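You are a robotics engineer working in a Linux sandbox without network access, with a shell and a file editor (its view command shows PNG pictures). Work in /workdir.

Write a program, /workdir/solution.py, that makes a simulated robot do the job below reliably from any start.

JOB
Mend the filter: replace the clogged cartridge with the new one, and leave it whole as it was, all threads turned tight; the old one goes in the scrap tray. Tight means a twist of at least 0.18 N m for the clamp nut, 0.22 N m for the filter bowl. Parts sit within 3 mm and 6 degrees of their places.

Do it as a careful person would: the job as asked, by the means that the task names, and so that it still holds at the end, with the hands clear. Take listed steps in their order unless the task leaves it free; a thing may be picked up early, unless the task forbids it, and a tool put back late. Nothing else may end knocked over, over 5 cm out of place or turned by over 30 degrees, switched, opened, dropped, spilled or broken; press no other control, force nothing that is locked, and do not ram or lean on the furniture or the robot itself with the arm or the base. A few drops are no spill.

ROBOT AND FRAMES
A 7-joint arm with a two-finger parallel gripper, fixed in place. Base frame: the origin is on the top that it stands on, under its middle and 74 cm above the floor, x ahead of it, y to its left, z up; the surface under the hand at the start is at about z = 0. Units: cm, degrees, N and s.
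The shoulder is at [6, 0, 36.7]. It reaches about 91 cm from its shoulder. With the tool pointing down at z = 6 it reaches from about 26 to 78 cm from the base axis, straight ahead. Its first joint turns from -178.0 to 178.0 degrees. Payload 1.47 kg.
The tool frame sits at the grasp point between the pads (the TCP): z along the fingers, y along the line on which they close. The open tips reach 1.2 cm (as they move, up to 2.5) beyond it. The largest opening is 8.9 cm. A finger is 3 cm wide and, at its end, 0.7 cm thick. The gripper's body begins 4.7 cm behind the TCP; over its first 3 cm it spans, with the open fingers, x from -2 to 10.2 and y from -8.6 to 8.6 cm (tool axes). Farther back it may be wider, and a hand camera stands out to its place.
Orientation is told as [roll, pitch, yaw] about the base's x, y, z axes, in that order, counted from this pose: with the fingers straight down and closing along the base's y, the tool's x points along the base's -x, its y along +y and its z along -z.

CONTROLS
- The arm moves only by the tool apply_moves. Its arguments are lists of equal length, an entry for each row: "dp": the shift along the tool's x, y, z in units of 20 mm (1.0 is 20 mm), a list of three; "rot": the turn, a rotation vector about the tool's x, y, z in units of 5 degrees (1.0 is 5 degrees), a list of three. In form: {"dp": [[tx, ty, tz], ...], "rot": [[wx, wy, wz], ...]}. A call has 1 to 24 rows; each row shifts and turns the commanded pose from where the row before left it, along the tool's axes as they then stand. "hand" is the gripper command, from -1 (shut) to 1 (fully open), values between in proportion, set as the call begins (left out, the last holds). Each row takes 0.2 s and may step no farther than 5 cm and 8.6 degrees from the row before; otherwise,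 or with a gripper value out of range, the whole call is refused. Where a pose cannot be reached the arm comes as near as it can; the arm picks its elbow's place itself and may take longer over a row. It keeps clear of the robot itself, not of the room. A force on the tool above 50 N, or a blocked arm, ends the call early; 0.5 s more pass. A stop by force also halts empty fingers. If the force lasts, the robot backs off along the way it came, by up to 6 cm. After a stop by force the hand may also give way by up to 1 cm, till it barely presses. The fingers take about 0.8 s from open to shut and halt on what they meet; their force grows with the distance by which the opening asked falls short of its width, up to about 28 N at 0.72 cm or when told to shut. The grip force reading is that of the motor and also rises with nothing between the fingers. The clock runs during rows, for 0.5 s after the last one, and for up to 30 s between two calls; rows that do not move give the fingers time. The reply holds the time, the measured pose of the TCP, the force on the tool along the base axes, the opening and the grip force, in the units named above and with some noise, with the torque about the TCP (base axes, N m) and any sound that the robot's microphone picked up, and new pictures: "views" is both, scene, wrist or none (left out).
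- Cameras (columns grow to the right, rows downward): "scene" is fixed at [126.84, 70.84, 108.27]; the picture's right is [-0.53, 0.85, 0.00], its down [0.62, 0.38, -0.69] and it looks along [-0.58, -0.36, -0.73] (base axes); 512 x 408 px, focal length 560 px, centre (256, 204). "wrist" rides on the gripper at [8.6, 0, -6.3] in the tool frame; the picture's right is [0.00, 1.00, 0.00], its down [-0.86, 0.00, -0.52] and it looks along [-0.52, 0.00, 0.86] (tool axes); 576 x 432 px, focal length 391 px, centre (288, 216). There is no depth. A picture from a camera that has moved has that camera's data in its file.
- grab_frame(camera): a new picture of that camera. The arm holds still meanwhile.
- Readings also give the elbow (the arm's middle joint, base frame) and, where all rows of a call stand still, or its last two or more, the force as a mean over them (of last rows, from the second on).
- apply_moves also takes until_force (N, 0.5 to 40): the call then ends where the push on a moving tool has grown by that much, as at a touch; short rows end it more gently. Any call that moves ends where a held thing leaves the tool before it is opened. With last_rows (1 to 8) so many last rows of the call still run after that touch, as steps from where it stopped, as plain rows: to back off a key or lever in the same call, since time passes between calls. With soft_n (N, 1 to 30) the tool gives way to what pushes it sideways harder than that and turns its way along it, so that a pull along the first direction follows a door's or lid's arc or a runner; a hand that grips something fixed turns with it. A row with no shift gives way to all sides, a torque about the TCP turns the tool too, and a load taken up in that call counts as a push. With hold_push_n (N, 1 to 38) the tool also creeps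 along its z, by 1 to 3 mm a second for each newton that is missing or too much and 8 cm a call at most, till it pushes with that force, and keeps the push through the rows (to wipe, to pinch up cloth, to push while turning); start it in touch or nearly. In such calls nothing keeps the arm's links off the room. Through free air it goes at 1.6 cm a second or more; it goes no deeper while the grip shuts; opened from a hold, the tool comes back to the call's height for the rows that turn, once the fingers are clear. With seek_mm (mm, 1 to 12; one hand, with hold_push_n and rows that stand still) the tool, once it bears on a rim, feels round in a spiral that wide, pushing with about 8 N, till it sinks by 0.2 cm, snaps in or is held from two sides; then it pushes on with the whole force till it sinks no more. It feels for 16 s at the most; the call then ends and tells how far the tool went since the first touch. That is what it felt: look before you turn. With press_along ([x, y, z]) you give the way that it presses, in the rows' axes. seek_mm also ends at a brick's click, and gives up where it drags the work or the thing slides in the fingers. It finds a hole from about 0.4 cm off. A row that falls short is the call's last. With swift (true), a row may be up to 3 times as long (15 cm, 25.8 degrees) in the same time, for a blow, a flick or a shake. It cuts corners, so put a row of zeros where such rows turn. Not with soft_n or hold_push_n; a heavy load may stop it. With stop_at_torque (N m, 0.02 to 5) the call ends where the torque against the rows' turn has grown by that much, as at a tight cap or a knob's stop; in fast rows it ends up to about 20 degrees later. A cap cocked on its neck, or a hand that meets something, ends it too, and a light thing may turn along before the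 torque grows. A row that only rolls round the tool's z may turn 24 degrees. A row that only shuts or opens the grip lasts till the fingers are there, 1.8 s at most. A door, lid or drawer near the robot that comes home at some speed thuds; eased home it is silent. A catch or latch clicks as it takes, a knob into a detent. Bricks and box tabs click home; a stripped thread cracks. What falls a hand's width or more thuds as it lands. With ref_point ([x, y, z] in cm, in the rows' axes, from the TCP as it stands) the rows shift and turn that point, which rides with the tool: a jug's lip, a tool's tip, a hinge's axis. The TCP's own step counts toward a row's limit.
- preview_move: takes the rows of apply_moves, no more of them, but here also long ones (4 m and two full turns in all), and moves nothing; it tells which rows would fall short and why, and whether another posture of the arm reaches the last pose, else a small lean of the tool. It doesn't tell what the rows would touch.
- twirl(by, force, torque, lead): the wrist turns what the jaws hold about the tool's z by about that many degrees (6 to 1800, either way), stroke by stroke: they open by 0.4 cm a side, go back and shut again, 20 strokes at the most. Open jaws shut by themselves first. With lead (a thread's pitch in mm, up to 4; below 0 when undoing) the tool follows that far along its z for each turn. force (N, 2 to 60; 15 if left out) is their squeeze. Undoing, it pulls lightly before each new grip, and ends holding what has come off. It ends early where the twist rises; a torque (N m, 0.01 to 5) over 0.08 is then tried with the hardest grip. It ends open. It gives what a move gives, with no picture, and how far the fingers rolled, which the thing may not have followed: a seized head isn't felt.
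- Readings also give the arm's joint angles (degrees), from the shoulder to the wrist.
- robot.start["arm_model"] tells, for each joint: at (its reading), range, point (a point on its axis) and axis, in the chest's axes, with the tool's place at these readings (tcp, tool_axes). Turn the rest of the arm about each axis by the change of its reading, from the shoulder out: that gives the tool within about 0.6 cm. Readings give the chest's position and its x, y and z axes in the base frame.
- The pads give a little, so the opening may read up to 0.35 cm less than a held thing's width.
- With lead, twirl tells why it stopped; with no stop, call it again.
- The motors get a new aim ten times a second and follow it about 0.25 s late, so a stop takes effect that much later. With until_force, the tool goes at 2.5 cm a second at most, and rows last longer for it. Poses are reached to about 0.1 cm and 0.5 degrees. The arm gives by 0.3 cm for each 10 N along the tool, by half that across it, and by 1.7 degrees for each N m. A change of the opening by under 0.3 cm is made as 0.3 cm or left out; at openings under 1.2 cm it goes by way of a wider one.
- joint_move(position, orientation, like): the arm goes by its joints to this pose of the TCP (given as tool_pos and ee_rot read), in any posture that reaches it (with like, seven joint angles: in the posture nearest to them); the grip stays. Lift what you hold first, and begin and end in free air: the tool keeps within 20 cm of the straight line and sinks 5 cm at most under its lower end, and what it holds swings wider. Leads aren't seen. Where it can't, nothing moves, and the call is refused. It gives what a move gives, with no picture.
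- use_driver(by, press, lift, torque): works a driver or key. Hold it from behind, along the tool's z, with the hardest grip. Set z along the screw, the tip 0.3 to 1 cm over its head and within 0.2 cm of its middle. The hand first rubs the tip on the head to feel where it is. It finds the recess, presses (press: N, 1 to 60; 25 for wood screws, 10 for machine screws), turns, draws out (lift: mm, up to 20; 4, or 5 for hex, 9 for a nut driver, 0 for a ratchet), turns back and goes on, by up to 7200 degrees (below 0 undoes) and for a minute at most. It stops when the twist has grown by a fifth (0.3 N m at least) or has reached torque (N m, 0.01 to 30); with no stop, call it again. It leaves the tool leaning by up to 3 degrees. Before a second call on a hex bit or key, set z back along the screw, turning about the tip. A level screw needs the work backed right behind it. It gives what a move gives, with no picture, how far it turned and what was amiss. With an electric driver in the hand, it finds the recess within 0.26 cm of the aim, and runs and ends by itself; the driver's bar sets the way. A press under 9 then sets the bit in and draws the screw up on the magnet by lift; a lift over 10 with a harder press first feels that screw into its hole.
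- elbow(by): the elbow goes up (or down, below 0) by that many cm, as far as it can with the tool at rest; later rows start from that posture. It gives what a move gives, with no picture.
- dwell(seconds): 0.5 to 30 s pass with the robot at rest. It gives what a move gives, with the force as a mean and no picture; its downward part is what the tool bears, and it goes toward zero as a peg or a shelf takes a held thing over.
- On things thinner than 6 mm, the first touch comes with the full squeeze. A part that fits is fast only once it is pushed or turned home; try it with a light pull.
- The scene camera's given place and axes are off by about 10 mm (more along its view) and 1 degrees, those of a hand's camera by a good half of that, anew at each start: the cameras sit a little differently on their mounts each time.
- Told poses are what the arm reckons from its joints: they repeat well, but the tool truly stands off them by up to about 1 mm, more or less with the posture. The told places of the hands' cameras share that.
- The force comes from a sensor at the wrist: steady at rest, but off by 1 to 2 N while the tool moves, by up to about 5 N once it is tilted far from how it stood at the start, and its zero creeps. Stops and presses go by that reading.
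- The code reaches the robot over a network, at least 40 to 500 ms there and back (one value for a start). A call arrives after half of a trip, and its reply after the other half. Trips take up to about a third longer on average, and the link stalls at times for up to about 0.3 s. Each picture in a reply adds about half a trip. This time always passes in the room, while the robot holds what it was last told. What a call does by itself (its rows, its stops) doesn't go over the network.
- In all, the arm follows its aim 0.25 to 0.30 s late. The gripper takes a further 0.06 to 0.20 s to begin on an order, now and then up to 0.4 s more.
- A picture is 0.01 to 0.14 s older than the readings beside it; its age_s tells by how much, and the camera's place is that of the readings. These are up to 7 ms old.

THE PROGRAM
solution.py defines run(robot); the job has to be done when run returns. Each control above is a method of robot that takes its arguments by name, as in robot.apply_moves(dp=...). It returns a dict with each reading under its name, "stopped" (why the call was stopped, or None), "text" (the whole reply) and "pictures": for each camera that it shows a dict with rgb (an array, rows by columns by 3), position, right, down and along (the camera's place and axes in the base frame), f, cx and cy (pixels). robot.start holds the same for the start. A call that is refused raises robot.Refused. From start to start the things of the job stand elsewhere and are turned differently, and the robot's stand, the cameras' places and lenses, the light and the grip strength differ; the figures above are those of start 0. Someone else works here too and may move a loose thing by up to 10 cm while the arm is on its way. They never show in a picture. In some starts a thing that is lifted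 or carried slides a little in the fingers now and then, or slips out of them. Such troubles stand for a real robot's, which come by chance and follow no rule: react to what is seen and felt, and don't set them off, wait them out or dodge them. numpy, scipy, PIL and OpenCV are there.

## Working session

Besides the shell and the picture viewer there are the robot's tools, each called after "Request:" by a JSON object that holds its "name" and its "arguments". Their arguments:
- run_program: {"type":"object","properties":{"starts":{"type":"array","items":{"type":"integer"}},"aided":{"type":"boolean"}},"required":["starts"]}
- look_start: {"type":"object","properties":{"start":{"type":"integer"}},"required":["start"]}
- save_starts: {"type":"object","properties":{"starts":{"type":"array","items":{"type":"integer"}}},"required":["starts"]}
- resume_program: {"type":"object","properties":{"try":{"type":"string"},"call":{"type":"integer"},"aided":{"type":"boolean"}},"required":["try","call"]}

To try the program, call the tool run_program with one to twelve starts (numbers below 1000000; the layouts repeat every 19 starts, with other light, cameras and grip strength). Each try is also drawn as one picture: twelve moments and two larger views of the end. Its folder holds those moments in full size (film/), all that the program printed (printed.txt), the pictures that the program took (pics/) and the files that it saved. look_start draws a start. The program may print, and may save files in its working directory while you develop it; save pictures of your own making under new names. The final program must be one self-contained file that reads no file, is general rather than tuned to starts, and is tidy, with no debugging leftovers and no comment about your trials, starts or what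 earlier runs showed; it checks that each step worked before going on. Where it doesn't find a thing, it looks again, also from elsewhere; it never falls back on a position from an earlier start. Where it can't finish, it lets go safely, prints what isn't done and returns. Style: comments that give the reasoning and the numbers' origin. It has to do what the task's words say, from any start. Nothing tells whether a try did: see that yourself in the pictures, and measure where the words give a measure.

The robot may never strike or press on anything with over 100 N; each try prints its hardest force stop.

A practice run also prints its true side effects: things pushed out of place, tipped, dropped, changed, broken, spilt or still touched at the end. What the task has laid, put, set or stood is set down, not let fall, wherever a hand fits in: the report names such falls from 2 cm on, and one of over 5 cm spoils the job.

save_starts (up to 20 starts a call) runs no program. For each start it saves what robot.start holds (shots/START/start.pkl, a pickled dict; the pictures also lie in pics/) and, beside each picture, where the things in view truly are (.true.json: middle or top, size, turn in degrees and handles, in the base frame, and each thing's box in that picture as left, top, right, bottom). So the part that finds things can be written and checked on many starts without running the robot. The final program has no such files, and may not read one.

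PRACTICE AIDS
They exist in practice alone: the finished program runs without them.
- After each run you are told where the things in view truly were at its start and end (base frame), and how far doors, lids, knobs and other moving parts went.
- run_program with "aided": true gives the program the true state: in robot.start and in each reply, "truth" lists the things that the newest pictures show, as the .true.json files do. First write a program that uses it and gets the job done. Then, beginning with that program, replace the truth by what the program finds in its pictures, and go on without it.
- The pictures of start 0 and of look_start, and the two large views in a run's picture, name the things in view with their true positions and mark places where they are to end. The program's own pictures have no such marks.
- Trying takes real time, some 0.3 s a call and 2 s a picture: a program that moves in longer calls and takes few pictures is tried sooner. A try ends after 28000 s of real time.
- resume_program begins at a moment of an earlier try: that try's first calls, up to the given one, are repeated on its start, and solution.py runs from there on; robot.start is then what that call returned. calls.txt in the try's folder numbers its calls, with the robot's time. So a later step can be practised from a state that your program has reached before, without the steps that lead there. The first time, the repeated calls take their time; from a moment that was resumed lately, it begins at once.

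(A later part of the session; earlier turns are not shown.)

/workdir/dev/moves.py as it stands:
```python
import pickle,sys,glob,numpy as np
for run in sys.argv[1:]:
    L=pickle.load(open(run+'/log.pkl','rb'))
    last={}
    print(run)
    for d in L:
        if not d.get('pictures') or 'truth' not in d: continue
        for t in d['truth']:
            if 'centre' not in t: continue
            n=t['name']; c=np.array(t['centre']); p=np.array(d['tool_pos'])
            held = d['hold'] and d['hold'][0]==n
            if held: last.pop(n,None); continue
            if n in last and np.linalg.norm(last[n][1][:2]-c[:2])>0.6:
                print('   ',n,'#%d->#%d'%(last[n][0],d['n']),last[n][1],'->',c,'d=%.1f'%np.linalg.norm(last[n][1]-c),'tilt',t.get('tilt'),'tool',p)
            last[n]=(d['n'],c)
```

Request:
{"name": "run_program", "arguments": {"starts": [1,11,13,0,3,4,7,8,9,15,21,24], "aided": true}}

```text
start 1: the program ran to its end; ended at 914 s after 424 calls; force stops 0; side effects: none; picture: runs/022_start1/film.png
truly, at the start (base frame, cm): new cartridge middle [41.7, -69.3, 1.2], turned 47.0 degrees; filter bowl middle [29.5, -45.0, 8.4], turned 90.0 degrees; scrap top [36.6, -11.2, 0.4], turned 98.0 degrees; scrap tray middle [36.6, -11.2, 1.1], turned 98.0 degrees
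truly, at the end (base frame, cm): filter bowl middle [29.5, -45.0, 8.4], turned 176.0 degrees; clogged cartridge middle [36.4, -11.3, 1.6], turned 161.0 degrees; scrap top [36.6, -11.2, 0.4], turned 98.0 degrees; leaflet middle [3.3, -44.2, 13.3], turned 77.0 degrees

start 11: the program ran to its end; ended at 987 s after 390 calls; force stops 0; side effects: none; picture: runs/022_start11/film.png
truly, at the start (base frame, cm): new cartridge middle [52.0, 5.3, 1.2], turned -48.0 degrees; filter bowl middle [55.0, -9.5, 8.4], turned 0.0 degrees; scrap top [73.3, -1.5, 0.4], turned 0.0 degrees
truly, at the end (base frame, cm): filter bowl middle [55.0, -9.5, 8.4], turned 87.0 degrees; clogged cartridge middle [73.5, -1.4, 1.6], turned -5.0 degrees; scrap top [73.3, -1.5, 0.4], turned 0.0 degrees; scrap tray middle [73.3, -1.5, 1.1], turned 0.0 degrees; leaflet middle [68.2, 26.0, 13.3], turned 1.0 degrees

start 13: the program ran to its end; ended at 917 s after 427 calls; force stops 0; side effects: none; picture: runs/022_start13/film.png
truly, at the start (base frame, cm): new cartridge middle [72.4, 40.5, 1.2], turned -79.0 degrees; filter bowl middle [55.0, 29.5, 8.4], turned 180.0 degrees; scrap top [37.2, 36.4, 0.4], turned -143.0 degrees; scrap tray middle [37.2, 36.4, 1.1], turned -143.0 degrees
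truly, at the end (base frame, cm): filter bowl middle [55.0, 29.5, 8.4], turned -66.0 degrees; clogged cartridge middle [37.3, 36.5, 1.6], turned 153.0 degrees; scrap top [37.3, 36.4, 0.4], turned -143.0 degrees; leaflet middle [54.5, 4.2, 13.3], turned 167.0 degrees; scrap tray middle [37.3, 36.4, 1.1], turned -143.0 degrees

start 0: the program ran to its end; ended at 953 s after 431 calls; force stops 0; side effects: none; picture: runs/022_start0/film.png
truly, at the start (base frame, cm): new cartridge middle [73.0, 33.3, 1.2], turned 83.0 degrees; filter bowl middle [55.0, 29.5, 8.4], turned 180.0 degrees; scrap top [21.7, 28.1, 0.4], turned -176.0 degrees; scrap tray middle [21.7, 28.1, 1.1], turned -176.0 degrees
truly, at the end (base frame, cm): filter bowl middle [55.0, 29.5, 8.4], turned -96.0 degrees; clogged cartridge middle [21.8, 27.9, 1.6], turned 90.0 degrees; scrap top [21.7, 28.1, 0.4], turned -176.0 degrees; leaflet middle [63.1, -1.5, 13.3], turned 162.0 degrees; scrap tray middle [21.7, 28.1, 1.1], turned -176.0 degrees

start 3: the program ran to its end; ended at 954 s after 416 calls; force stops 0; side effects: none; picture: runs/022_start3/film.png
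truly, at the start (base frame, cm): new cartridge middle [69.2, 22.5, 1.2], turned 72.0 degrees; filter bowl middle [55.0, 29.5, 8.4], turned 180.0 degrees; scrap top [22.5, 18.6, 0.4], turned -147.0 degrees; leaflet middle [63.8, 3.1, 13.3], turned -173.0 degrees
truly, at the end (base frame, cm): filter bowl middle [55.0, 29.5, 8.4], turned -89.0 degrees; clogged cartridge middle [22.6, 18.5, 1.6], turned 176.0 degrees; scrap top [22.5, 18.6, 0.4], turned -147.0 degrees; leaflet middle [63.8, 3.1, 13.3], turned -173.0 degrees
Trying again: the carbon cartridge slipped out of the fingers

start 4: the program ran to its end; ended at 965 s after 382 calls; force stops 0; side effects: none; picture: runs/022_start4/film.png
truly, at the start (base frame, cm): new cartridge middle [59.3, 33.5, 1.2], turned 149.0 degrees; filter bowl middle [50.0, 29.5, 8.4], turned 180.0 degrees; scrap top [27.7, 27.8, 0.4], turned 146.0 degrees; scrap tray middle [27.7, 27.8, 1.1], turned 146.0 degrees
truly, at the end (base frame, cm): filter bowl middle [50.0, 29.5, 8.4], turned -91.0 degrees; clogged cartridge middle [27.5, 27.7, 1.6], turned -101.0 degrees; scrap top [27.7, 27.8, 0.4], turned 146.0 degrees; leaflet middle [62.9, 4.4, 13.3], turned -160.0 degrees; scrap tray middle [27.7, 27.8, 1.1], turned 146.0 degrees

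start 7: the program ran to its end; ended at 1075 s after 440 calls; force stops 0; side effects: none; picture: runs/022_start7/film.png
truly, at the start (base frame, cm): new cartridge middle [32.3, -77.7, 1.2], turned -98.0 degrees; filter bowl middle [19.5, -50.0, 8.4], turned 90.0 degrees; scrap top [8.9, -23.6, 0.4], turned 86.0 degrees; leaflet middle [-8.5, -62.6, 13.3], turned 93.0 degrees; scrap tray middle [8.9, -23.6, 1.1], turned 86.0 degrees
truly, at the end (base frame, cm): filter bowl middle [19.5, -50.0, 8.4], turned 174.0 degrees; clogged cartridge middle [8.7, -23.6, 1.6], turned 81.0 degrees; scrap top [8.9, -23.6, 0.4], turned 86.0 degrees; leaflet middle [-8.5, -62.6, 13.3], turned 93.0 degrees; scrap tray middle [8.9, -23.6, 1.1], turned 86.0 degrees

start 8: the program ran to its end; ended at 942 s after 419 calls; force stops 0; side effects: none; picture: runs/022_start8/film.png
truly, at the start (base frame, cm): new cartridge middle [64.4, 34.3, 1.2], turned -83.0 degrees; filter bowl middle [55.0, 24.5, 8.4], turned 180.0 degrees; scrap top [20.8, 25.5, 0.4], turned 149.0 degrees; scrap tray middle [20.8, 25.5, 1.1], turned 149.0 degrees
truly, at the end (base frame, cm): filter bowl middle [55.0, 24.5, 8.4], turned -93.0 degrees; clogged cartridge middle [20.8, 25.4, 1.6], turned 169.0 degrees; scrap top [20.8, 25.5, 0.4], turned 149.0 degrees; leaflet middle [57.6, -6.2, 13.3], turned 177.0 degrees

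start 9: the program ran to its end; ended at 917 s after 402 calls; force stops 0; side effects: none; picture: runs/022_start9/film.png
truly, at the start (base frame, cm): new cartridge middle [53.7, 44.1, 1.2], turned 158.0 degrees; filter bowl middle [50.0, 29.5, 8.4], turned 180.0 degrees; scrap top [28.0, 17.5, 0.4], turned -164.0 degrees; scrap tray middle [28.0, 17.5, 1.1], turned -164.0 degrees; leaflet middle [56.6, -4.7, 13.3], turned 172.0 degrees
truly, at the end (base frame, cm): filter bowl middle [50.0, 29.5, 8.4], turned -95.0 degrees; clogged cartridge middle [28.1, 17.4, 1.6], turned 64.0 degrees; scrap top [28.0, 17.5, 0.4], turned -164.0 degrees; scrap tray middle [28.0, 17.5, 1.1], turned -164.0 degrees; leaflet middle [56.6, -4.7, 13.3], turned 172.0 degrees

start 15: the program ran to its end; ended at 963 s after 433 calls; force stops 0; side effects: none; picture: runs/022_start15/film.png
truly, at the start (base frame, cm): new cartridge middle [11.0, -57.1, 1.2], turned 119.0 degrees; filter bowl middle [19.5, -50.0, 8.4], turned 90.0 degrees; scrap top [15.4, -17.5, 0.4], turned 115.0 degrees; scrap tray middle [15.4, -17.5, 1.1], turned 115.0 degrees
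truly, at the end (base frame, cm): filter bowl middle [19.5, -50.0, 8.4], turned 130.0 degrees; clogged cartridge middle [16.3, -19.2, 1.6], turned 148.0 degrees; scrap top [15.4, -17.5, 0.4], turned 115.0 degrees; leaflet middle [-7.9, -39.8, 13.3], turned 81.0 degrees; scrap tray middle [15.4, -17.5, 1.1], turned 115.0 degrees
Trying again: the mineral cartridge slipped out of the fingers

start 21: the program ran to its end; ended at 913 s after 396 calls; force stops 0; side effects: none; picture: runs/022_start21/film.png
truly, at the start (base frame, cm): new cartridge middle [-0.4, -23.7, 1.2], turned -162.0 degrees; filter bowl middle [35.0, -29.5, 8.4], turned 0.0 degrees; scrap top [70.5, -26.3, 0.4], turned -1.0 degrees; leaflet middle [47.2, 3.0, 13.3], turned -16.0 degrees
truly, at the end (base frame, cm): filter bowl middle [35.0, -29.5, 8.4], turned 84.0 degrees; clogged cartridge middle [70.0, -26.0, 1.6], turned -21.0 degrees; scrap top [70.5, -26.3, 0.4], turned -1.0 degrees; leaflet middle [47.2, 3.0, 13.3], turned -16.0 degrees

start 24: the program ran to its end; ended at 1099 s after 431 calls; force stops 0; side effects: none; picture: runs/022_start24/film.png
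truly, at the start (base frame, cm): new cartridge middle [50.3, 32.9, 1.2], turned -139.0 degrees; filter bowl middle [50.0, 19.5, 8.4], turned 180.0 degrees; scrap top [31.6, 22.1, 0.4], turned 149.0 degrees; leaflet middle [50.1, -1.8, 13.3], turned 166.0 degrees
truly, at the end (base frame, cm): filter bowl middle [50.0, 19.5, 8.4], turned -94.0 degrees; clogged cartridge middle [31.5, 22.2, 1.6], turned -163.0 degrees; scrap top [31.6, 22.1, 0.4], turned 149.0 degrees; leaflet middle [50.1, -1.8, 13.3], turned 166.0 degrees; scrap tray middle [31.6, 22.1, 1.1], turned 149.0 degrees
```

```bash
cd /workdir && for d in runs/022_*; do echo "== $d: $(cat $d/printed.txt | tr '\n' '|')"; awk '/>tighten/{f=1; part=$2; next} f&&/^ *#/{last=$0; n++} f&&/>check_seated/{match(last,/M-?[0-9.]+/); print "   ", part, n, substr(last,RSTART,RLENGTH); f=0; n=0}' $d/trace.txt; done; ls runs/022_start3; python dev/moves.py runs/022_* 2>&1 | tail -30
```

```text
== runs/022_start0: 
    nut 10 M0.36
    bowl 2 M0.38
== runs/022_start1: 
    nut 2 M0.31
    bowl 2 M0.40
== runs/022_start11: 
    nut 5 M0.36
    bowl 4 M0.38
== runs/022_start13: 
    nut 2 M0.32
    bowl 2 M0.39
== runs/022_start15: Trying again: the mineral cartridge slipped out of the fingers|
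    nut 4 M0.30
    bowl 2 M0.37
== runs/022_start21: 
    nut 4 M0.32
    bowl 2 M0.40
== runs/022_start24: 
    nut 7 M0.33
    bowl 2 M0.39
== runs/022_start3: Trying again: the carbon cartridge slipped out of the fingers|
    nut 2 M0.35
    bowl 2 M0.41
== runs/022_start4: 
    nut 2 M0.32
    bowl 2 M0.38
== runs/022_start7: 
    nut 3 M0.31
    bowl 4 M0.40
== runs/022_start8: 
    nut 7 M0.33
    bowl 4 M0.39
== runs/022_start9: 
    nut 2 M0.42
    bowl 5 M0.40
calls.txt
film
film.png
log.pkl
pics
printed.txt
solution.py
trace.txt
runs/022_start0
runs/022_start1
runs/022_start11
runs/022_start13
    mineral cartridge #310->#312 [60.5 39.6  1.2] -> [64.8 35.4  1.2] d=6.0 tilt 0 tool [60.63 39.5   7.26]
runs/022_start15
    filter bowl #387->#390 [ 27.5 -35.4   5. ] -> [ 32.2 -41.8   5. ] d=7.9 tilt 0 tool [ 27.34 -35.44  14.84]
runs/022_start21
runs/022_start24
    new cartridge #249->#252 [50.3 32.9  1.2] -> [48.2 34.9  1.2] d=2.9 tilt 0 tool [50.23 32.83  7.31]
runs/022_start3
    carbon cartridge #272->#280 [58.  41.4  1.2] -> [55.9 39.8  1.2] d=2.6 tilt 0 tool [56.96 35.97 17.29]
runs/022_start4
runs/022_start7
runs/022_start8
    carbon cartridge #263->#268 [33.6 35.   1.2] -> [34.9 29.6  1.2] d=5.6 tilt 0 tool [33.62 34.96  7.31]
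runs/022_start9
```

View /workdir/runs/022_start15/film.png

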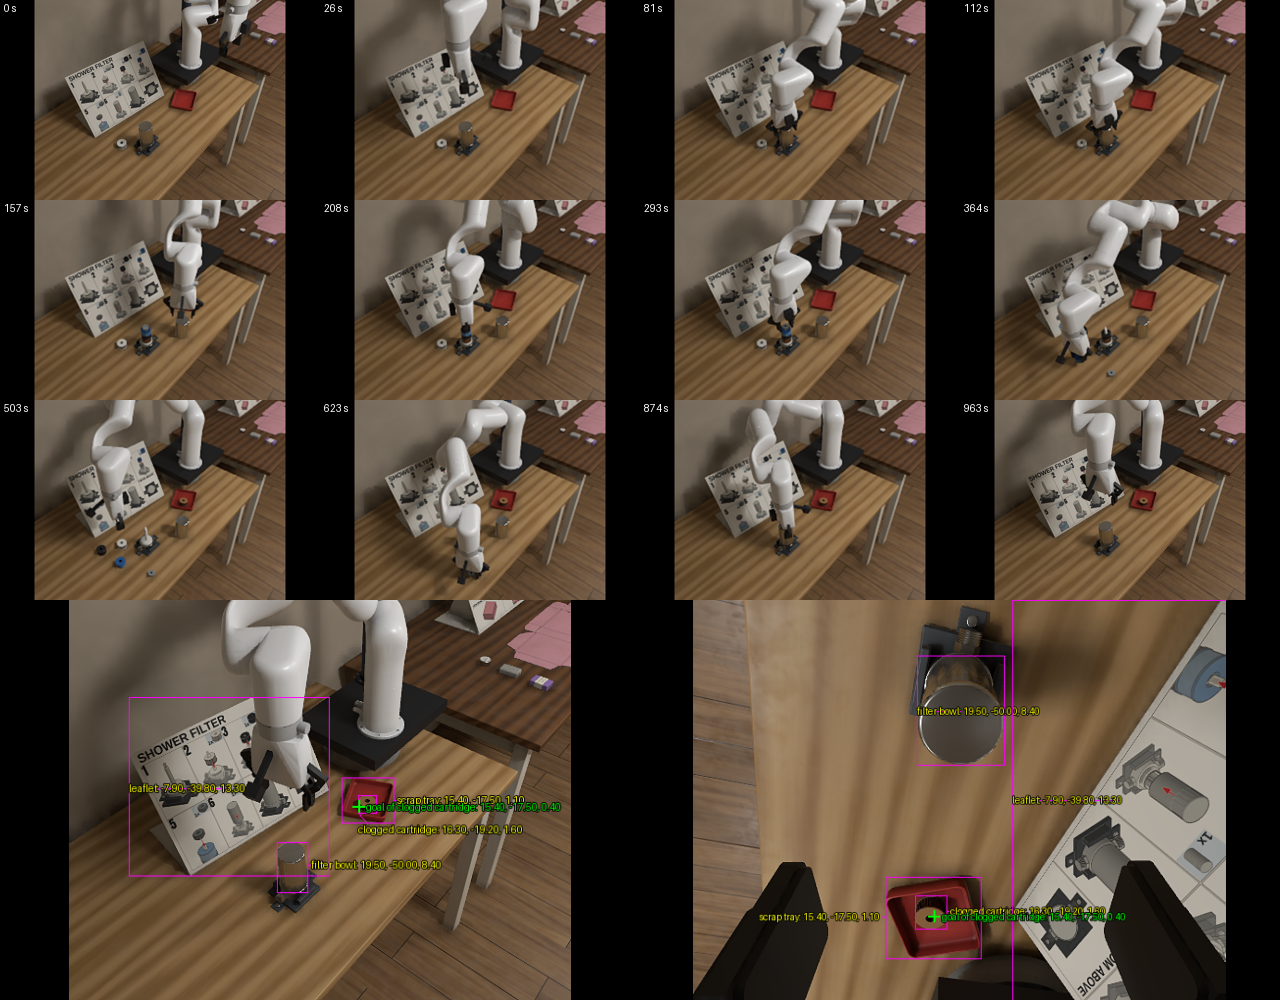

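```bash
cd /workdir && for s in 3 15; do echo == $s; n=$(grep -n "slipped" runs/022_start$s/trace.txt | head -1 | cut -d: -f1); sed -n "$((n-14)),$((n+32))p" runs/022_start$s/trace.txt | cut -c1-200; done
```

```text
== 3
       T carbon c[58.00 41.40 1.20] tilt 0 z[0.00 2.30] inhand [0.05 0.06 4.96]
    =find_upright(carbon) [57.95 41.41 2.30]
    #269 1  t534 p[57.98 41.44 6.29] r[0.00 0.00] J7 -9 w7.03 g0 F[-0.50 0.20 0.40] M0.01  
    #270 4 until_force=5 t536 p[57.95 41.42 2.76] r[0.00 0.00] J7 -9 w7.03 g0 F[0.00 0.40 0.50] M0.01  
    #271 1  t537 p[57.94 41.40 2.75] r[0.00 0.00] J7 -9 w7.03 g0 F[-0.20 -0.10 0.30] M0.01  
    #272 1 views=wrist t538 p[57.94 41.40 2.74] r[0.00 0.00] J7 -9 w7.03 g0 F[-0.20 0.10 0.50] M0.01  
       T carbon c[58.00 41.40 1.20] tilt 0 z[0.00 2.30] inhand [0.04 0.05 0.39]
    >shut_on  carbon [57.95 41.41 2.30]
      #273 3 hand=-1.00 t540 p[57.94 41.40 2.74] r[0.00 0.00] J7 -9 w4.20 g28 F[-0.20 0.10 0.60] M0.01  
    #274 3  t541 p[57.95 41.43 5.68] r[-0.10 0.00] J7 -9 w4.20 g28 F[-0.30 -0.10 -0.60] M0.01  
>slide_on  9.00
  >bowl_stayed  P([54.96 29.41 8.10] 30 0) [..38]
  >line_up  13.45 30.00
    #275 12  t543 p[56.95 35.96 18.60] r[0.20 0.00] J7 8 w1.23 g2 F[-0.50 0.20 0.40] M0.01 STOP stopped in row 8: the held thing left the tool; the commanded pose is  heard: thud
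    !! line_up Mishap('the carbon cartridge slipped out of the fingers')
  !! slide_on Mishap('the carbon cartridge slipped out of the fingers')
>recover  carbon 9.00
  #276 3 hand=0.60 t545 p[56.97 35.95 18.62] r[0.20 0.00] J7 8 w7.08 g0 F[-0.50 0.10 0.20] M0.01  
  #277 2  t546 p[56.93 35.95 20.60] r[0.20 0.00] J7 8 w7.08 g0 F[0.50 0.20 0.40] M0.01  
>pick  carbon
  #278 3 hand=0.60 t548 p[56.94 35.95 20.59] r[0.20 0.00] J7 8 w7.08 g0 F[0.10 -0.10 0.30] M0.01  
  >locate  carbon
    #279 6  t549 p[56.97 35.97 17.31] r[-0.20 0.00] J7 -24 w7.08 g0 F[0.10 0.00 0.10] M0.01  
    #280 1 views=wrist t550 p[56.96 35.97 17.29] r[-0.20 0.00] J7 -23 w7.08 g0 F[0.20 0.10 0.00] M0.02  
    =find_upright(carbon) [55.81 39.76 2.30]
  >bowl_stayed  P([55.81 39.76 2.75] -45 0) [..38]
    #281 3  t552 p[55.75 39.77 23.98] r[0.00 0.30] J7 -38 w7.08 g0 F[0.30 0.10 0.30] M0.00  
    #282 1 views=wrist t553 p[55.76 39.75 24.00] r[0.00 0.30] J7 -38 w7.08 g0 F[0.30 0.10 0.20] M0.01  
       T carbon c[55.90 39.80 1.20] tilt 0 z[0.00 2.30] inhand [-0.05 0.13 21.65]
    =find_upright(bowl) [38.93 33.87 9.90]
  >close_in  carbon P([55.81 39.76 2.75] -45 0)
    #283 1  t554 p[55.88 39.80 23.99] r[0.30 0.00] J7 -38 w7.08 g0 F[0.40 -0.10 0.00] M0.01  
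    #284 7  t556 p[55.71 39.68 7.42] r[0.00 -0.30] J7 -35 w7.08 g0 F[0.20 -0.10 0.30] M0.01  
    #285 1 views=wrist t557 p[55.65 39.65 7.33] r[-0.10 -0.40] J7 -35 w7.08 g0 F[0.00 0.20 0.50] M0.01  
       T carbon c[55.90 39.80 1.20] tilt 0 z[0.00 2.30] inhand [0.21 0.24 4.98]
    =find_upright(carbon) [55.83 39.80 2.30]
    #286 1  t558 p[55.84 39.76 7.38] r[-0.10 0.40] J7 -36 w7.08 g0 F[-0.20 -0.10 0.30] M0.02  
    #287 1 views=wrist t559 p[55.89 39.79 7.33] r[-0.10 0.30] J7 -36 w7.08 g0 F[-0.30 -0.10 0.70] M0.01  
       T carbon c[55.90 39.80 1.20] tilt 0 z[0.00 2.30] inhand [-0.02 0.02 4.98]
    =find_upright(carbon) [55.83 39.75 2.30]
    #288 1  t560 p[55.79 39.72 6.28] r[0.20 -0.10] J7 -35 w7.08 g0 F[-0.60 0.60 0.40] M0.02  
    #289 4 until_force=5 t562 p[55.87 39.79 2.77] r[-0.20 0.20] J7 -35 w7.08 g0 F[0.00 0.30 0.30] M0.01  
    #290 1  t563 p[55.76 39.73 2.73] r[0.20 -0.10] J7 -35 w7.08 g0 F[0.00 0.10 0.60] M0.01  
    #291 1 views=wrist t564 p[55.75 39.75 2.73] r[0.20 -0.10] J7 -35 w7.08 g0 F[-0.10 0.20 0.50] M0.01  
       T carbon c[55.90 39.80 1.20] tilt 0 z[0.00 2.30] inhand [0.07 0.14 0.38]
    >shut_on  carbon [55.83 39.75 2.30]
      #292 3 hand=-1.00 t566 p[55.75 39.75 2.73] r[0.20 -0.10] J7 -35 w4.09 g28 F[-0.10 0.20 0.50] M0.01  
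== 15
    #170 1 views=wrist t360 p[19.35 -50.04 18.47] r[-0.30 -0.30] J7 23 w4.04 g28 F[0.20 0.10 -0.40] M0.00  
       T carbon c[19.50 -50.00 7.90] tilt 0 z[6.70 9.00] inhand [-0.03 -0.09 9.42]
       T mineral c[19.40 -49.90 16.90] tilt 1 z[15.70 18.10] inhand [-0.15 -0.01 0.42]
       T clogged c[19.50 -50.00 5.60] tilt 0 z[4.40 6.70] inhand [-0.02 -0.07 11.72]
    =find_in_hand(H(mineral [-0.08 0.00 0.46] 0.0)) [H(mineral [-0.08 -0.00 0.43] -0.4) 0.93]
>park 
  >bowl_stayed  P([17.51 -64.08 2.76] 0 0) [..38]
  #171 8  t363 p[17.53 -64.13 7.30] r[-0.10 0.40] J7 -5 w4.04 g28 F[-0.20 0.20 -0.40] M0.00  
  #172 1 views=wrist t364 p[17.54 -64.10 7.31] r[0.10 0.00] J7 -6 w4.04 g28 F[0.20 0.10 -0.40] M0.00  
     T mineral c[17.50 -64.00 5.20] tilt 0 z[4.00 6.30] inhand [-0.11 0.02 0.96]
  =find_in_hand(H(mineral [-0.08 0.00 0.46] 0.0)) [H(mineral [-0.07 -0.00 1.02] 0.5) 0.92]
  >set_down  [17.50 -64.00 2.30] 0.00
    #173 1  t366 p[17.49 -64.08 6.39] r[0.10 0.10] J7 -5 w4.04 g28 F[-0.40 -0.20 -0.30] M0.00  
    #174 5 until_force=5 t368 p[17.63 -64.20 4.76] r[0.00 0.30] J7 -6 w0.00 g22 F[0.20 0.30 2.70] M-0.01 STOP stopped in row 5: the force on the tool changed by as much as was aske 
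    !! set_down Mishap('the mineral cartridge slipped out of the fingers')
  !! park Mishap('the mineral cartridge slipped out of the fingers')
>recover  mineral 11.30
  #175 3 hand=0.60 t370 p[17.53 -64.09 4.60] r[-0.10 0.30] J7 -6 w7.08 g0 F[-0.40 0.20 -0.10] M0.00  
  #176 9  t372 p[17.53 -64.13 18.03] r[-0.10 0.30] J7 -5 w7.08 g0 F[0.10 -0.20 0.00] M0.00  
>pick  mineral
  #177 3 hand=0.60 t374 p[17.53 -64.12 18.01] r[-0.10 0.30] J7 -5 w7.08 g0 F[0.20 -0.10 -0.20] M0.00  
  >locate  mineral
    #178 1  t375 p[17.63 -64.28 17.29] r[0.20 -0.10] J7 -5 w7.08 g0 F[0.00 -0.10 0.10] M0.00  
    #179 1 views=wrist t376 p[17.62 -64.25 17.27] r[0.20 -0.10] J7 -5 w7.08 g0 F[0.10 -0.10 0.00] M-0.01  
    =find_upright(mineral) [14.19 -64.90 2.30]
  >bowl_stayed  P([14.19 -64.90 2.75] 0 0) [..38]
  >close_in  mineral P([14.19 -64.90 2.75] 0 0)
    #180 2  t377 p[14.16 -64.80 17.28] r[-0.10 0.10] J7 -6 w7.08 g0 F[0.40 -0.20 -0.10] M-0.01  
    #181 4  t379 p[14.21 -64.99 7.32] r[0.00 0.00] J7 -6 w7.08 g0 F[0.10 0.00 0.30] M0.00  
    #182 1 views=wrist t380 p[14.20 -64.92 7.27] r[0.00 -0.10] J7 -6 w7.08 g0 F[-0.10 0.30 0.00] M0.00  
       T mineral c[14.20 -64.80 1.20] tilt 0 z[0.00 2.30] inhand [-0.11 -0.02 4.92]
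    =find_upright(mineral) [14.16 -64.88 2.30]
    #183 1  t381 p[14.16 -64.84 7.26] r[0.00 -0.10] J7 -6 w7.08 g0 F[-0.20 0.20 -0.10] M0.00  
    #184 1 views=wrist t381 p[14.16 -64.85 7.29] r[0.00 -0.10] J7 -6 w7.08 g0 F[-0.20 0.20 -0.20] M-0.01  
       T mineral c[14.20 -64.80 1.20] tilt 0 z[0.00 2.30] inhand [-0.04 -0.05 4.94]
    =find_upright(mineral) [14.17 -64.87 2.30]
    #185 1  t383 p[14.13 -64.92 6.36] r[0.00 0.00] J7 -6 w7.08 g0 F[-0.10 0.00 -0.10] M0.00  
    #186 4 until_force=5 t385 p[14.22 -64.82 2.73] r[0.00 -0.10] J7 -7 w7.08 g0 F[-0.50 0.10 -0.10] M-0.01  
    #187 1  t386 p[14.14 -64.90 2.71] r[0.00 -0.10] J7 -7 w7.08 g0 F[-0.10 0.10 0.10] M-0.01  
    #188 1 views=wrist t386 p[14.16 -64.90 2.71] r[0.00 -0.10] J7 -7 w7.08 g0 F[-0.10 0.10 0.20] M0.00  
       T mineral c[14.20 -64.80 1.20] tilt 0 z[0.00 2.30] inhand [-0.09 -0.05 0.36]
    >shut_on  mineral [14.17 -64.87 2.30]
      #189 3 hand=-1.00 t388 p[14.16 -64.90 2.72] r[0.00 -0.10] J7 -7 w4.12 g27 F[0.00 0.10 0.30] M0.00  
    #190 4  t390 p[14.14 -64.87 5.79] r[0.00 -0.10] J7 -6 w4.12 g28 F[0.30 0.20 -0.20] M-0.01  
>park 
  >bowl_stayed  P([17.50 -64.03 2.72] 0 0) [..38]
  #191 2  t391 p[17.46 -64.08 7.19] r[-0.20 0.30] J7 -6 w4.12 g27 F[0.00 -0.10 -0.40] M-0.01  
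```

```bash
cd /workdir && cat > dev/sum.sh <<'EOF'
#!/bin/bash
# summary of a batch: printed text, tightening torques, things moved
cd /workdir
for d in runs/$1_*; do
  echo "$(basename $d): $(awk '/>tighten/{f=1; part=$2; n=0; next} f&&/^ *#/{last=$0; n++} f&&/>check_seated/{match(last,/M-?[0-9.]+/); printf "%s %d %s; ", part, n, substr(last,RSTART,RLENGTH); f=0}' $d/trace.txt) $(cat $d/printed.txt | tr '\n' '|') $(grep -c 'heard: thud' $d/trace.txt) thuds"
done
python dev/moves.py runs/$1_* 2>&1 | grep -B1 '^ ' | grep -v '^--'
EOF
chmod +x dev/sum.sh
```

```text
(no output)
```

Request:
{"name": "run_program", "arguments": {"starts": [38,39,40,41,42,43,44,45,46,47,48,49], "aided": true}}

```text
start 38: the program ran to its end; ended at 953 s after 424 calls; force stops 0; side effects: none; picture: runs/023_start38/film.png
truly, at the start (base frame, cm): new cartridge middle [73.0, 33.3, 1.2], turned 83.0 degrees; filter bowl middle [55.0, 29.5, 8.4], turned 180.0 degrees; scrap top [21.7, 28.1, 0.4], turned -176.0 degrees; scrap tray middle [21.7, 28.1, 1.1], turned -176.0 degrees
truly, at the end (base frame, cm): filter bowl middle [55.0, 29.5, 8.4], turned -109.0 degrees; clogged cartridge middle [21.9, 28.2, 1.6], turned 90.0 degrees; scrap top [21.7, 28.1, 0.4], turned -176.0 degrees; leaflet middle [63.1, -1.5, 13.3], turned 162.0 degrees; scrap tray middle [21.7, 28.1, 1.1], turned -176.0 degrees

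start 39: the program ran to its end; ended at 986 s after 415 calls; force stops 0; side effects: none; picture: runs/023_start39/film.png
truly, at the start (base frame, cm): new cartridge middle [41.7, -69.3, 1.2], turned 47.0 degrees; filter bowl middle [29.5, -45.0, 8.4], turned 90.0 degrees; scrap top [36.6, -11.2, 0.4], turned 98.0 degrees; leaflet middle [3.3, -44.2, 13.3], turned 77.0 degrees
truly, at the end (base frame, cm): filter bowl middle [29.5, -45.0, 8.4], turned 176.0 degrees; clogged cartridge middle [36.5, -11.0, 1.6], turned 177.0 degrees; scrap top [36.6, -11.2, 0.4], turned 98.0 degrees; leaflet middle [3.3, -44.2, 13.3], turned 77.0 degrees

start 40: the program ran to its end; ended at 988 s after 385 calls; force stops 0; side effects: none; picture: runs/023_start40/film.png
truly, at the start (base frame, cm): new cartridge middle [-0.4, -23.7, 1.2], turned -162.0 degrees; filter bowl middle [35.0, -29.5, 8.4], turned 0.0 degrees; scrap top [70.5, -26.3, 0.4], turned -1.0 degrees; leaflet middle [47.2, 3.0, 13.3], turned -16.0 degrees
truly, at the end (base frame, cm): filter bowl middle [35.0, -29.5, 8.4], turned 85.0 degrees; clogged cartridge middle [70.0, -26.0, 1.6], turned -22.0 degrees; scrap top [70.5, -26.3, 0.4], turned -1.0 degrees; leaflet middle [47.2, 3.0, 13.3], turned -16.0 degrees

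start 41: the program ran to its end; ended at 654 s after 355 calls; force stops 0; side effects: none; picture: runs/023_start41/film.png
truly, at the start (base frame, cm): new cartridge middle [69.2, 22.5, 1.2], turned 72.0 degrees; filter bowl middle [55.0, 29.5, 8.4], turned 180.0 degrees; scrap top [22.5, 18.6, 0.4], turned -147.0 degrees; scrap tray middle [22.5, 18.6, 1.1], turned -147.0 degrees
truly, at the end (base frame, cm): new cartridge middle [69.2, 22.5, 1.2], turned 72.0 degrees; carbon cartridge middle [57.6, 42.0, 1.2], turned -127.0 degrees; mineral cartridge middle [17.6, 39.6, 1.2], turned -119.0 degrees; clamp nut middle [37.5, 17.9, 0.7], turned 31.0 degrees; filter bowl middle [39.0, 33.9, 5.0], turned 140.0 degrees; clogged cartridge middle [22.4, 18.5, 1.6], turned 176.0 degrees; scrap top [22.5, 18.6, 0.4], turned -147.0 degrees; leaflet middle [63.8, 3.1, 13.3], turned -173.0 degrees
Stopped: the new cartridge could not be picked up
Not done, or not confirmed: carbon cartridge, clamp nut, filter bowl, mineral cartridge, new cartridge

start 42: the program ran to its end; ended at 957 s after 399 calls; force stops 0; side effects: none; picture: runs/023_start42/film.png
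truly, at the start (base frame, cm): new cartridge middle [59.3, 33.5, 1.2], turned 149.0 degrees; filter bowl middle [50.0, 29.5, 8.4], turned 180.0 degrees; scrap top [27.7, 27.8, 0.4], turned 146.0 degrees; leaflet middle [62.9, 4.4, 13.3], turned -160.0 degrees
truly, at the end (base frame, cm): filter bowl middle [50.0, 29.5, 8.4], turned -93.0 degrees; clogged cartridge middle [27.4, 27.8, 1.6], turned -97.0 degrees; scrap top [27.7, 27.8, 0.4], turned 146.0 degrees; leaflet middle [62.9, 4.4, 13.3], turned -160.0 degrees; scrap tray middle [27.7, 27.8, 1.1], turned 146.0 degrees

start 43: the program ran to its end; ended at 861 s after 395 calls; force stops 0; side effects: none; picture: runs/023_start43/film.png
truly, at the start (base frame, cm): new cartridge middle [50.3, 32.9, 1.2], turned -139.0 degrees; filter bowl middle [50.0, 19.5, 8.4], turned 180.0 degrees; scrap top [31.6, 22.1, 0.4], turned 149.0 degrees; leaflet middle [50.1, -1.8, 13.3], turned 166.0 degrees
truly, at the end (base frame, cm): filter bowl middle [50.0, 19.5, 8.4], turned -92.0 degrees; clogged cartridge middle [31.5, 22.2, 1.6], turned -163.0 degrees; scrap top [31.6, 22.1, 0.4], turned 149.0 degrees; leaflet middle [50.1, -1.8, 13.3], turned 166.0 degrees; scrap tray middle [31.6, 22.1, 1.1], turned 149.0 degrees

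start 44: the program ran to its end; ended at 899 s after 391 calls; force stops 0; side effects: none; picture: runs/023_start44/film.png
truly, at the start (base frame, cm): new cartridge middle [65.1, -15.3, 1.2], turned 66.0 degrees; filter bowl middle [52.7, -10.9, 8.4], turned 135.0 degrees; scrap top [29.5, 14.6, 0.4], turned 138.0 degrees; leaflet middle [41.2, -40.2, 13.3], turned 122.0 degrees
truly, at the end (base frame, cm): filter bowl middle [52.7, -10.9, 8.4], turned -122.0 degrees; clogged cartridge middle [29.5, 14.5, 1.6], turned 135.0 degrees; scrap top [29.6, 14.6, 0.4], turned 138.0 degrees; leaflet middle [41.2, -40.2, 13.3], turned 122.0 degrees

start 45: the program ran to its end; ended at 984 s after 429 calls; force stops 0; side effects: none; picture: runs/023_start45/film.png
truly, at the start (base frame, cm): new cartridge middle [32.3, -77.6, 1.2], turned -98.0 degrees; filter bowl middle [19.5, -50.0, 8.4], turned 90.0 degrees; scrap top [9.0, -23.6, 0.4], turned 86.0 degrees; scrap tray middle [9.0, -23.6, 1.1], turned 86.0 degrees; leaflet middle [-8.5, -62.6, 13.3], turned 93.0 degrees
truly, at the end (base frame, cm): filter bowl middle [19.5, -50.0, 8.4], turned 178.0 degrees; clogged cartridge middle [8.9, -23.7, 1.6], turned -38.0 degrees; scrap top [9.0, -23.6, 0.4], turned 86.0 degrees; leaflet middle [-8.5, -62.6, 13.3], turned 93.0 degrees; scrap tray middle [9.0, -23.6, 1.1], turned 86.0 degrees

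start 46: the program ran to its end; ended at 726 s after 330 calls; force stops 0; side effects: sf nut is still touched; picture: runs/023_start46/film.png
truly, at the start (base frame, cm): new cartridge middle [64.4, 34.3, 1.2], turned -83.0 degrees; filter bowl middle [55.0, 24.5, 8.4], turned 180.0 degrees; scrap top [20.8, 25.5, 0.4], turned 149.0 degrees; scrap tray middle [20.8, 25.5, 1.1], turned 149.0 degrees; leaflet middle [57.6, -6.2, 13.3], turned 177.0 degrees
truly, at the end (base frame, cm): new cartridge middle [55.0, 24.6, 5.6], turned -86.0 degrees; carbon cartridge middle [55.0, 24.4, 7.9], turned 151.0 degrees; mineral cartridge middle [54.9, 24.5, 10.2], turned 65.0 degrees; clamp nut middle [55.1, 24.5, 12.8], turned 146.0 degrees; filter bowl middle [41.0, 15.5, 5.0], turned 169.0 degrees; clogged cartridge middle [20.8, 25.5, 1.6], turned -162.0 degrees; scrap top [20.8, 25.5, 0.4], turned 149.0 degrees; leaflet middle [57.6, -6.2, 13.3], turned 177.0 degrees; scrap tray middle [20.8, 25.5, 1.1], turned 149.0 degrees
Trying again: a move was refused: row 1 steps farther than a row can; nothing moved
Trying again: a move was refused: row 1 steps farther than a row can; nothing moved
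Trying again: a move was refused: row 1 steps farther than a row can; nothing moved
Trying again: a move was refused: row 1 steps farther than a row can; nothing moved
Trying again: a move was refused: row 1 steps farther than a row can; nothing moved
Trying again: a move was refused: row 1 steps farther than a row can; nothing moved
Trying again: a move was refused: row 1 steps farther than a row can; nothing moved
Stopped: the clamp nut could not be put in its place
Not done, or not confirmed: clamp nut, filter bowl

start 47: the program ran to its end; ended at 992 s after 417 calls; force stops 0; side effects: none; picture: runs/023_start47/film.png
truly, at the start (base frame, cm): new cartridge middle [53.7, 44.1, 1.2], turned 158.0 degrees; filter bowl middle [50.0, 29.5, 8.4], turned 180.0 degrees; scrap top [28.0, 17.5, 0.4], turned -164.0 degrees; scrap tray middle [28.0, 17.5, 1.1], turned -164.0 degrees
truly, at the end (base frame, cm): filter bowl middle [50.0, 29.5, 8.4], turned -95.0 degrees; clogged cartridge middle [28.1, 17.5, 1.6], turned -160.0 degrees; scrap top [28.0, 17.5, 0.4], turned -164.0 degrees; scrap tray middle [28.0, 17.5, 1.1], turned -164.0 degrees; leaflet middle [56.6, -4.7, 13.3], turned 172.0 degrees

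start 48: the program ran to its end; ended at 949 s after 407 calls; force stops 0; side effects: none; picture: runs/023_start48/film.png
truly, at the start (base frame, cm): new cartridge middle [62.2, 34.7, 1.2], turned 7.0 degrees; filter bowl middle [50.0, 24.5, 8.4], turned 180.0 degrees; scrap top [31.5, 16.8, 0.4], turned -166.0 degrees; leaflet middle [43.0, -9.5, 13.3], turned -165.0 degrees; scrap tray middle [31.5, 16.8, 1.1], turned -166.0 degrees
truly, at the end (base frame, cm): filter bowl middle [50.0, 24.5, 8.4], turned -94.0 degrees; clogged cartridge middle [31.6, 16.7, 1.6], turned -176.0 degrees; scrap top [31.5, 16.8, 0.4], turned -166.0 degrees; scrap tray middle [31.5, 16.8, 1.1], turned -166.0 degrees; leaflet middle [43.0, -9.5, 13.3], turned -165.0 degrees

start 49: the program ran to its end; ended at 939 s after 417 calls; force stops 0; side effects: none; picture: runs/023_start49/film.png
truly, at the start (base frame, cm): new cartridge middle [52.0, 5.3, 1.2], turned -48.0 degrees; filter bowl middle [55.0, -9.5, 8.4], turned 0.0 degrees; scrap top [73.3, -1.5, 0.4], turned 0.0 degrees
truly, at the end (base frame, cm): filter bowl middle [55.0, -9.5, 8.4], turned 90.0 degrees; clogged cartridge middle [73.5, -1.5, 1.6], turned -6.0 degrees; scrap top [73.3, -1.5, 0.4], turned 0.0 degrees; scrap tray middle [73.3, -1.5, 1.1], turned 0.0 degrees; leaflet middle [68.2, 26.0, 13.3], turned 1.0 degrees
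Trying again: the carbon cartridge slipped out of the fingers
Trying again: the mineral cartridge slipped out of the fingers
```

```bash
cd /workdir && dev/sum.sh 023 | cut -c1-220; n=$(grep -n ">pick  new" runs/023_start41/trace.txt | head -1 | cut -d: -f1); sed -n "$n,$((n+40))p" runs/023_start41/trace.txt | cut -c1-190; echo; n=$(grep -n "refused" runs/023_start46/trace.txt | head -1 | cut -d: -f1); sed -n "$((n-24)),$((n+8))p" runs/023_start46/trace.txt | cut -c1-250
```

```text
023_start38: nut 3 M0.29; bowl 5 M0.39;   0 thuds
023_start39: nut 3 M0.31; bowl 3 M0.38;   0 thuds
023_start40: nut 5 M0.33; bowl 4 M0.40;   0 thuds
023_start41:  Stopped: the new cartridge could not be picked up|Not done, or not confirmed: carbon cartridge, clamp nut, filter bowl, mineral cartridge, new cartridge| 0 thuds
023_start42: nut 10 M0.37; bowl 3 M0.36;   0 thuds
023_start43: nut 6 M0.37; bowl 2 M0.38;   0 thuds
023_start44: nut 2 M0.36; bowl 3 M0.37;   0 thuds
023_start45: nut 5 M0.30; bowl 3 M0.37;   0 thuds
023_start46:  Trying again: a move was refused: row 1 steps farther than a row can; nothing moved|Trying again: a move was refused: row 1 steps farther than a row can; nothing moved|Trying again: a move was refused: row 
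023_start47: nut 5 M0.39; bowl 5 M0.39;   0 thuds
023_start48: nut 3 M0.33; bowl 2 M0.39;   0 thuds
023_start49: nut 2 M0.29; bowl 4 M0.39;  Trying again: the carbon cartridge slipped out of the fingers|Trying again: the mineral cartridge slipped out of the fingers| 1 thuds
runs/023_start49
    mineral cartridge #297->#305 [42.1  8.1  1.2] -> [50.4 -1.6  1.2] d=12.8 tilt 0 tool [52.26 -3.81 17.36]
>pick  new
  #230 3 hand=0.60 t480 p[22.37 18.54 13.62] r[0.30 -0.10] J7 30 w7.07 g0 F[0.30 -0.50 0.10] M0.02  
  >locate  new
    #231 18  t485 p[69.10 22.72 17.29] r[-0.30 0.10] J7 -80 w7.07 g0 F[0.30 -0.40 0.50] M0.03  
    #232 1 views=wrist t486 p[69.10 22.64 17.28] r[-0.20 0.10] J7 -80 w7.04 g0 F[0.10 -0.40 0.50] M0.02  
       T new c[69.20 22.50 1.20] tilt 0 z[0.00 2.30] inhand [-0.19 0.10 14.93]
    =find_upright(new) [69.09 22.65 2.30]
  >bowl_stayed  P([69.09 22.65 2.75] -90 0) [..38]
  >close_in  new P([69.09 22.65 2.75] -90 0)
    #233 1  t487 p[69.10 22.65 17.28] r[-0.20 0.10] J7 -80 w7.04 g0 F[0.30 -0.40 0.40] M0.03  
    #234 4  t489 p[69.10 22.72 7.28] r[0.40 -0.10] J7 -78 w7.04 g0 F[0.10 -0.40 0.00] M0.02  
    #235 1 views=wrist t490 p[69.13 22.70 7.33] r[0.50 -0.10] J7 -78 w7.04 g0 F[0.10 -0.50 0.10] M0.02  
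       T new c[69.20 22.50 1.20] tilt 0 z[0.00 2.30] inhand [-0.20 -0.04 4.98]
    =find_upright(new) [69.14 22.66 2.30]
    #236 1  t491 p[69.16 22.68 7.22] r[-0.30 0.10] J7 -79 w7.04 g0 F[-0.10 -0.50 0.30] M0.01  
    #237 1 views=wrist t492 p[69.19 22.67 7.25] r[-0.20 0.10] J7 -79 w7.04 g0 F[-0.10 -0.40 0.50] M0.02  
       T new c[69.20 22.50 1.20] tilt 0 z[0.00 2.30] inhand [-0.17 -0.03 4.90]
    =find_upright(new) [69.14 22.67 2.30]
    #238 1  t494 p[69.15 22.69 6.34] r[0.00 -0.30] J7 -78 w7.07 g0 F[0.50 -0.90 0.00] M0.01  
    #239 4 until_force=5 t496 p[69.14 22.67 2.70] r[0.00 0.00] J7 -78 w7.04 g0 F[0.30 -1.00 -0.10] M0.01  
    #240 1  t497 p[69.14 22.68 2.72] r[0.00 0.10] J7 -78 w7.04 g0 F[0.50 -0.80 -0.20] M0.02  
    #241 1 views=wrist t498 p[69.14 22.68 2.72] r[0.00 0.10] J7 -78 w7.04 g0 F[0.50 -0.80 -0.20] M0.01  
       T new c[69.20 22.50 1.20] tilt 0 z[0.00 2.30] inhand [-0.19 -0.00 0.37]
    #242 5  t500 p[69.07 22.66 7.33] r[0.00 0.10] J7 -78 w7.04 g0 F[0.40 -0.40 -0.10] M0.01  
  >locate  new
    #243 4  t501 p[69.17 22.68 17.35] r[0.00 0.00] J7 -80 w7.07 g0 F[0.60 -0.60 0.50] M0.03  
    #244 1 views=wrist t502 p[69.19 22.65 17.35] r[0.00 0.10] J7 -80 w7.07 g0 F[0.80 -0.50 0.40] M0.02  
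       T new c[69.20 22.50 1.20] tilt 0 z[0.00 2.30] inhand [-0.17 -0.04 15.00]
    =find_upright(new) [69.08 22.66 2.30]
  >bowl_stayed  P([69.08 22.66 2.75] -90 0) [..38]
  >close_in  new P([69.08 22.66 2.75] -90 0)
    #245 1  t504 p[69.12 22.72 17.37] r[0.00 0.00] J7 -80 w7.04 g0 F[0.70 -0.70 0.40] M0.01  
    #246 5  t506 p[69.08 22.61 7.29] r[0.00 0.10] J7 -79 w7.04 g0 F[0.40 -0.60 0.40] M0.02  
    #247 1 views=wrist t506 p[69.08 22.60 7.28] r[0.00 0.10] J7 -79 w7.04 g0 F[0.50 -0.60 0.50] M0.03  
       T new c[69.20 22.50 1.20] tilt 0 z[0.00 2.30] inhand [-0.14 0.08 4.93]
    =find_upright(new) [69.14 22.67 2.30]
    #248 1  t508 p[69.16 22.69 7.31] r[0.00 0.10] J7 -79 w7.07 g0 F[0.50 -0.70 0.40] M0.02  
    #249 1 views=wrist t508 p[69.15 22.69 7.29] r[0.00 0.10] J7 -79 w7.07 g0 F[0.50 -0.70 0.50] M0.01  
       T new c[69.20 22.50 1.20] tilt 0 z[0.00 2.30] inhand [-0.20 -0.02 4.94]
    =find_upright(new) [69.14 22.68 2.30]
    #250 1  t510 p[69.21 22.62 6.36] r[0.10 -0.30] J7 -78 w7.07 g0 F[0.80 -0.50 0.50] M0.02  

    #308 1  t691 p[67.54 16.94 2.63] r[-0.10 -0.10] J7 5 w5.67 g0 F[0.20 0.10 -0.30] M0.00  
    #309 1 views=wrist t692 p[67.53 16.93 2.62] r[-0.10 -0.10] J7 5 w5.67 g0 F[0.20 0.20 -0.40] M-0.01  
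       T clamp c[67.40 17.00 0.70] tilt 0 z[0.00 1.40] inhand [-0.10 -0.10 1.22]
    >shut_on  nut [67.49 16.94 1.40]
      #310 3 hand=-1.00 t695 p[67.53 16.93 2.62] r[0.00 -0.10] J7 5 w2.73 g28 F[0.20 0.10 -0.30] M0.00  
    #311 3  t697 p[67.50 16.90 5.60] r[-0.10 -0.10] J7 5 w2.73 g28 F[0.10 0.40 -0.40] M0.00  
>screw_on  12.70
  >start_thread  12.70
    >line_up  13.45 -135.00
      #312 24  t702 p[55.48 24.31 18.50] r[-0.10 0.00] J7 -113 w2.68 g28 F[0.40 0.10 -0.60] M0.00  
      #313 1  t704 p[55.09 24.50 17.58] r[-0.10 0.00] J7 -117 w2.68 g28 F[0.20 0.00 -0.20] M0.01  
      #314 1 views=wrist t705 p[55.10 24.50 17.60] r[-0.10 0.00] J7 -117 w2.68 g28 F[0.40 0.10 -0.30] M0.01  
         T new c[55.00 24.60 5.60] tilt 0 z[4.40 6.70] inhand [0.13 0.08 10.85]
         T carbon c[55.00 24.50 7.90] tilt 0 z[6.70 9.00] inhand [0.09 -0.02 8.55]
         T mineral c[55.00 24.40 10.20] tilt 0 z[9.00 11.30] inhand [0.06 -0.12 6.25]
         T clamp c[55.10 24.50 16.00] tilt 0 z[15.30 16.70] inhand [0.00 0.00 0.90]
      =find_in_hand(H(nut [-0.04 -0.00 1.22] 0.0)) [H(nut [-0.01 -0.00 1.13] 10.5) 0.55]
      #315 2  t708 p[55.05 24.37 16.01] r[0.10 10.50] J7 -123 w2.68 g28 F[-0.10 -0.20 -0.50] M0.00  
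      #316 1  t709 p[55.26 24.33 15.89] r[0.10 10.50] J7 -123 w2.68 g28 F[0.00 0.00 -0.20] M0.01  
      #317 1  t710 p[55.25 24.33 16.00] r[0.10 10.40] J7 -123 w2.68 g28 F[0.00 0.20 -0.30] M0.01  
    #318 2 until_force=5 t711 p[55.24 24.40 15.31] r[-0.30 10.70] J7 -122 w2.68 g28 F[0.20 0.00 -0.10] M0.00  
    #319 13 until_force=5 t715 p[55.20 24.44 14.25] r[0.00 10.20] J7 -122 w2.68 g28 F[-0.40 -0.10 0.20] M0.00 STOP stopped in row 12: the force on the tool changed by as much as was ask 
    #320 4 until_force=5 t716 p[55.20 24.44 14.24] r[0.10 10.20] J7 -122 w2.68 g28 F[-0.60 0.40 0.30] M0.01 STOP stopped in row 4: the force on the tool changed by as much as was aske 
    #321 20 hold_push_n=5 t721 p[55.35 24.33 14.15] r[10.50 -0.10] J7 122 w2.68 g28 F[-0.50 -2.10 6.70] M0.01  
    !! start_thread Mishap('a move was refused: row 1 steps farther than a row can; nothing moved')
  !! screw_on Mishap('a move was refused: row 1 steps farther than a row can; nothing moved')
>recover  nut 12.70
  >lift_clear 
    !! lift_clear Mishap('a move was refused: row 1 steps farther than a row can; nothing moved')
  !! recover Mishap('a move was refused: row 1 steps farther than a row can; nothing moved')
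>recover  nut 12.70
  >lift_clear 
    !! lift_clear Mishap('a move was refused: row 1 steps farther than a row can; nothing moved')
```

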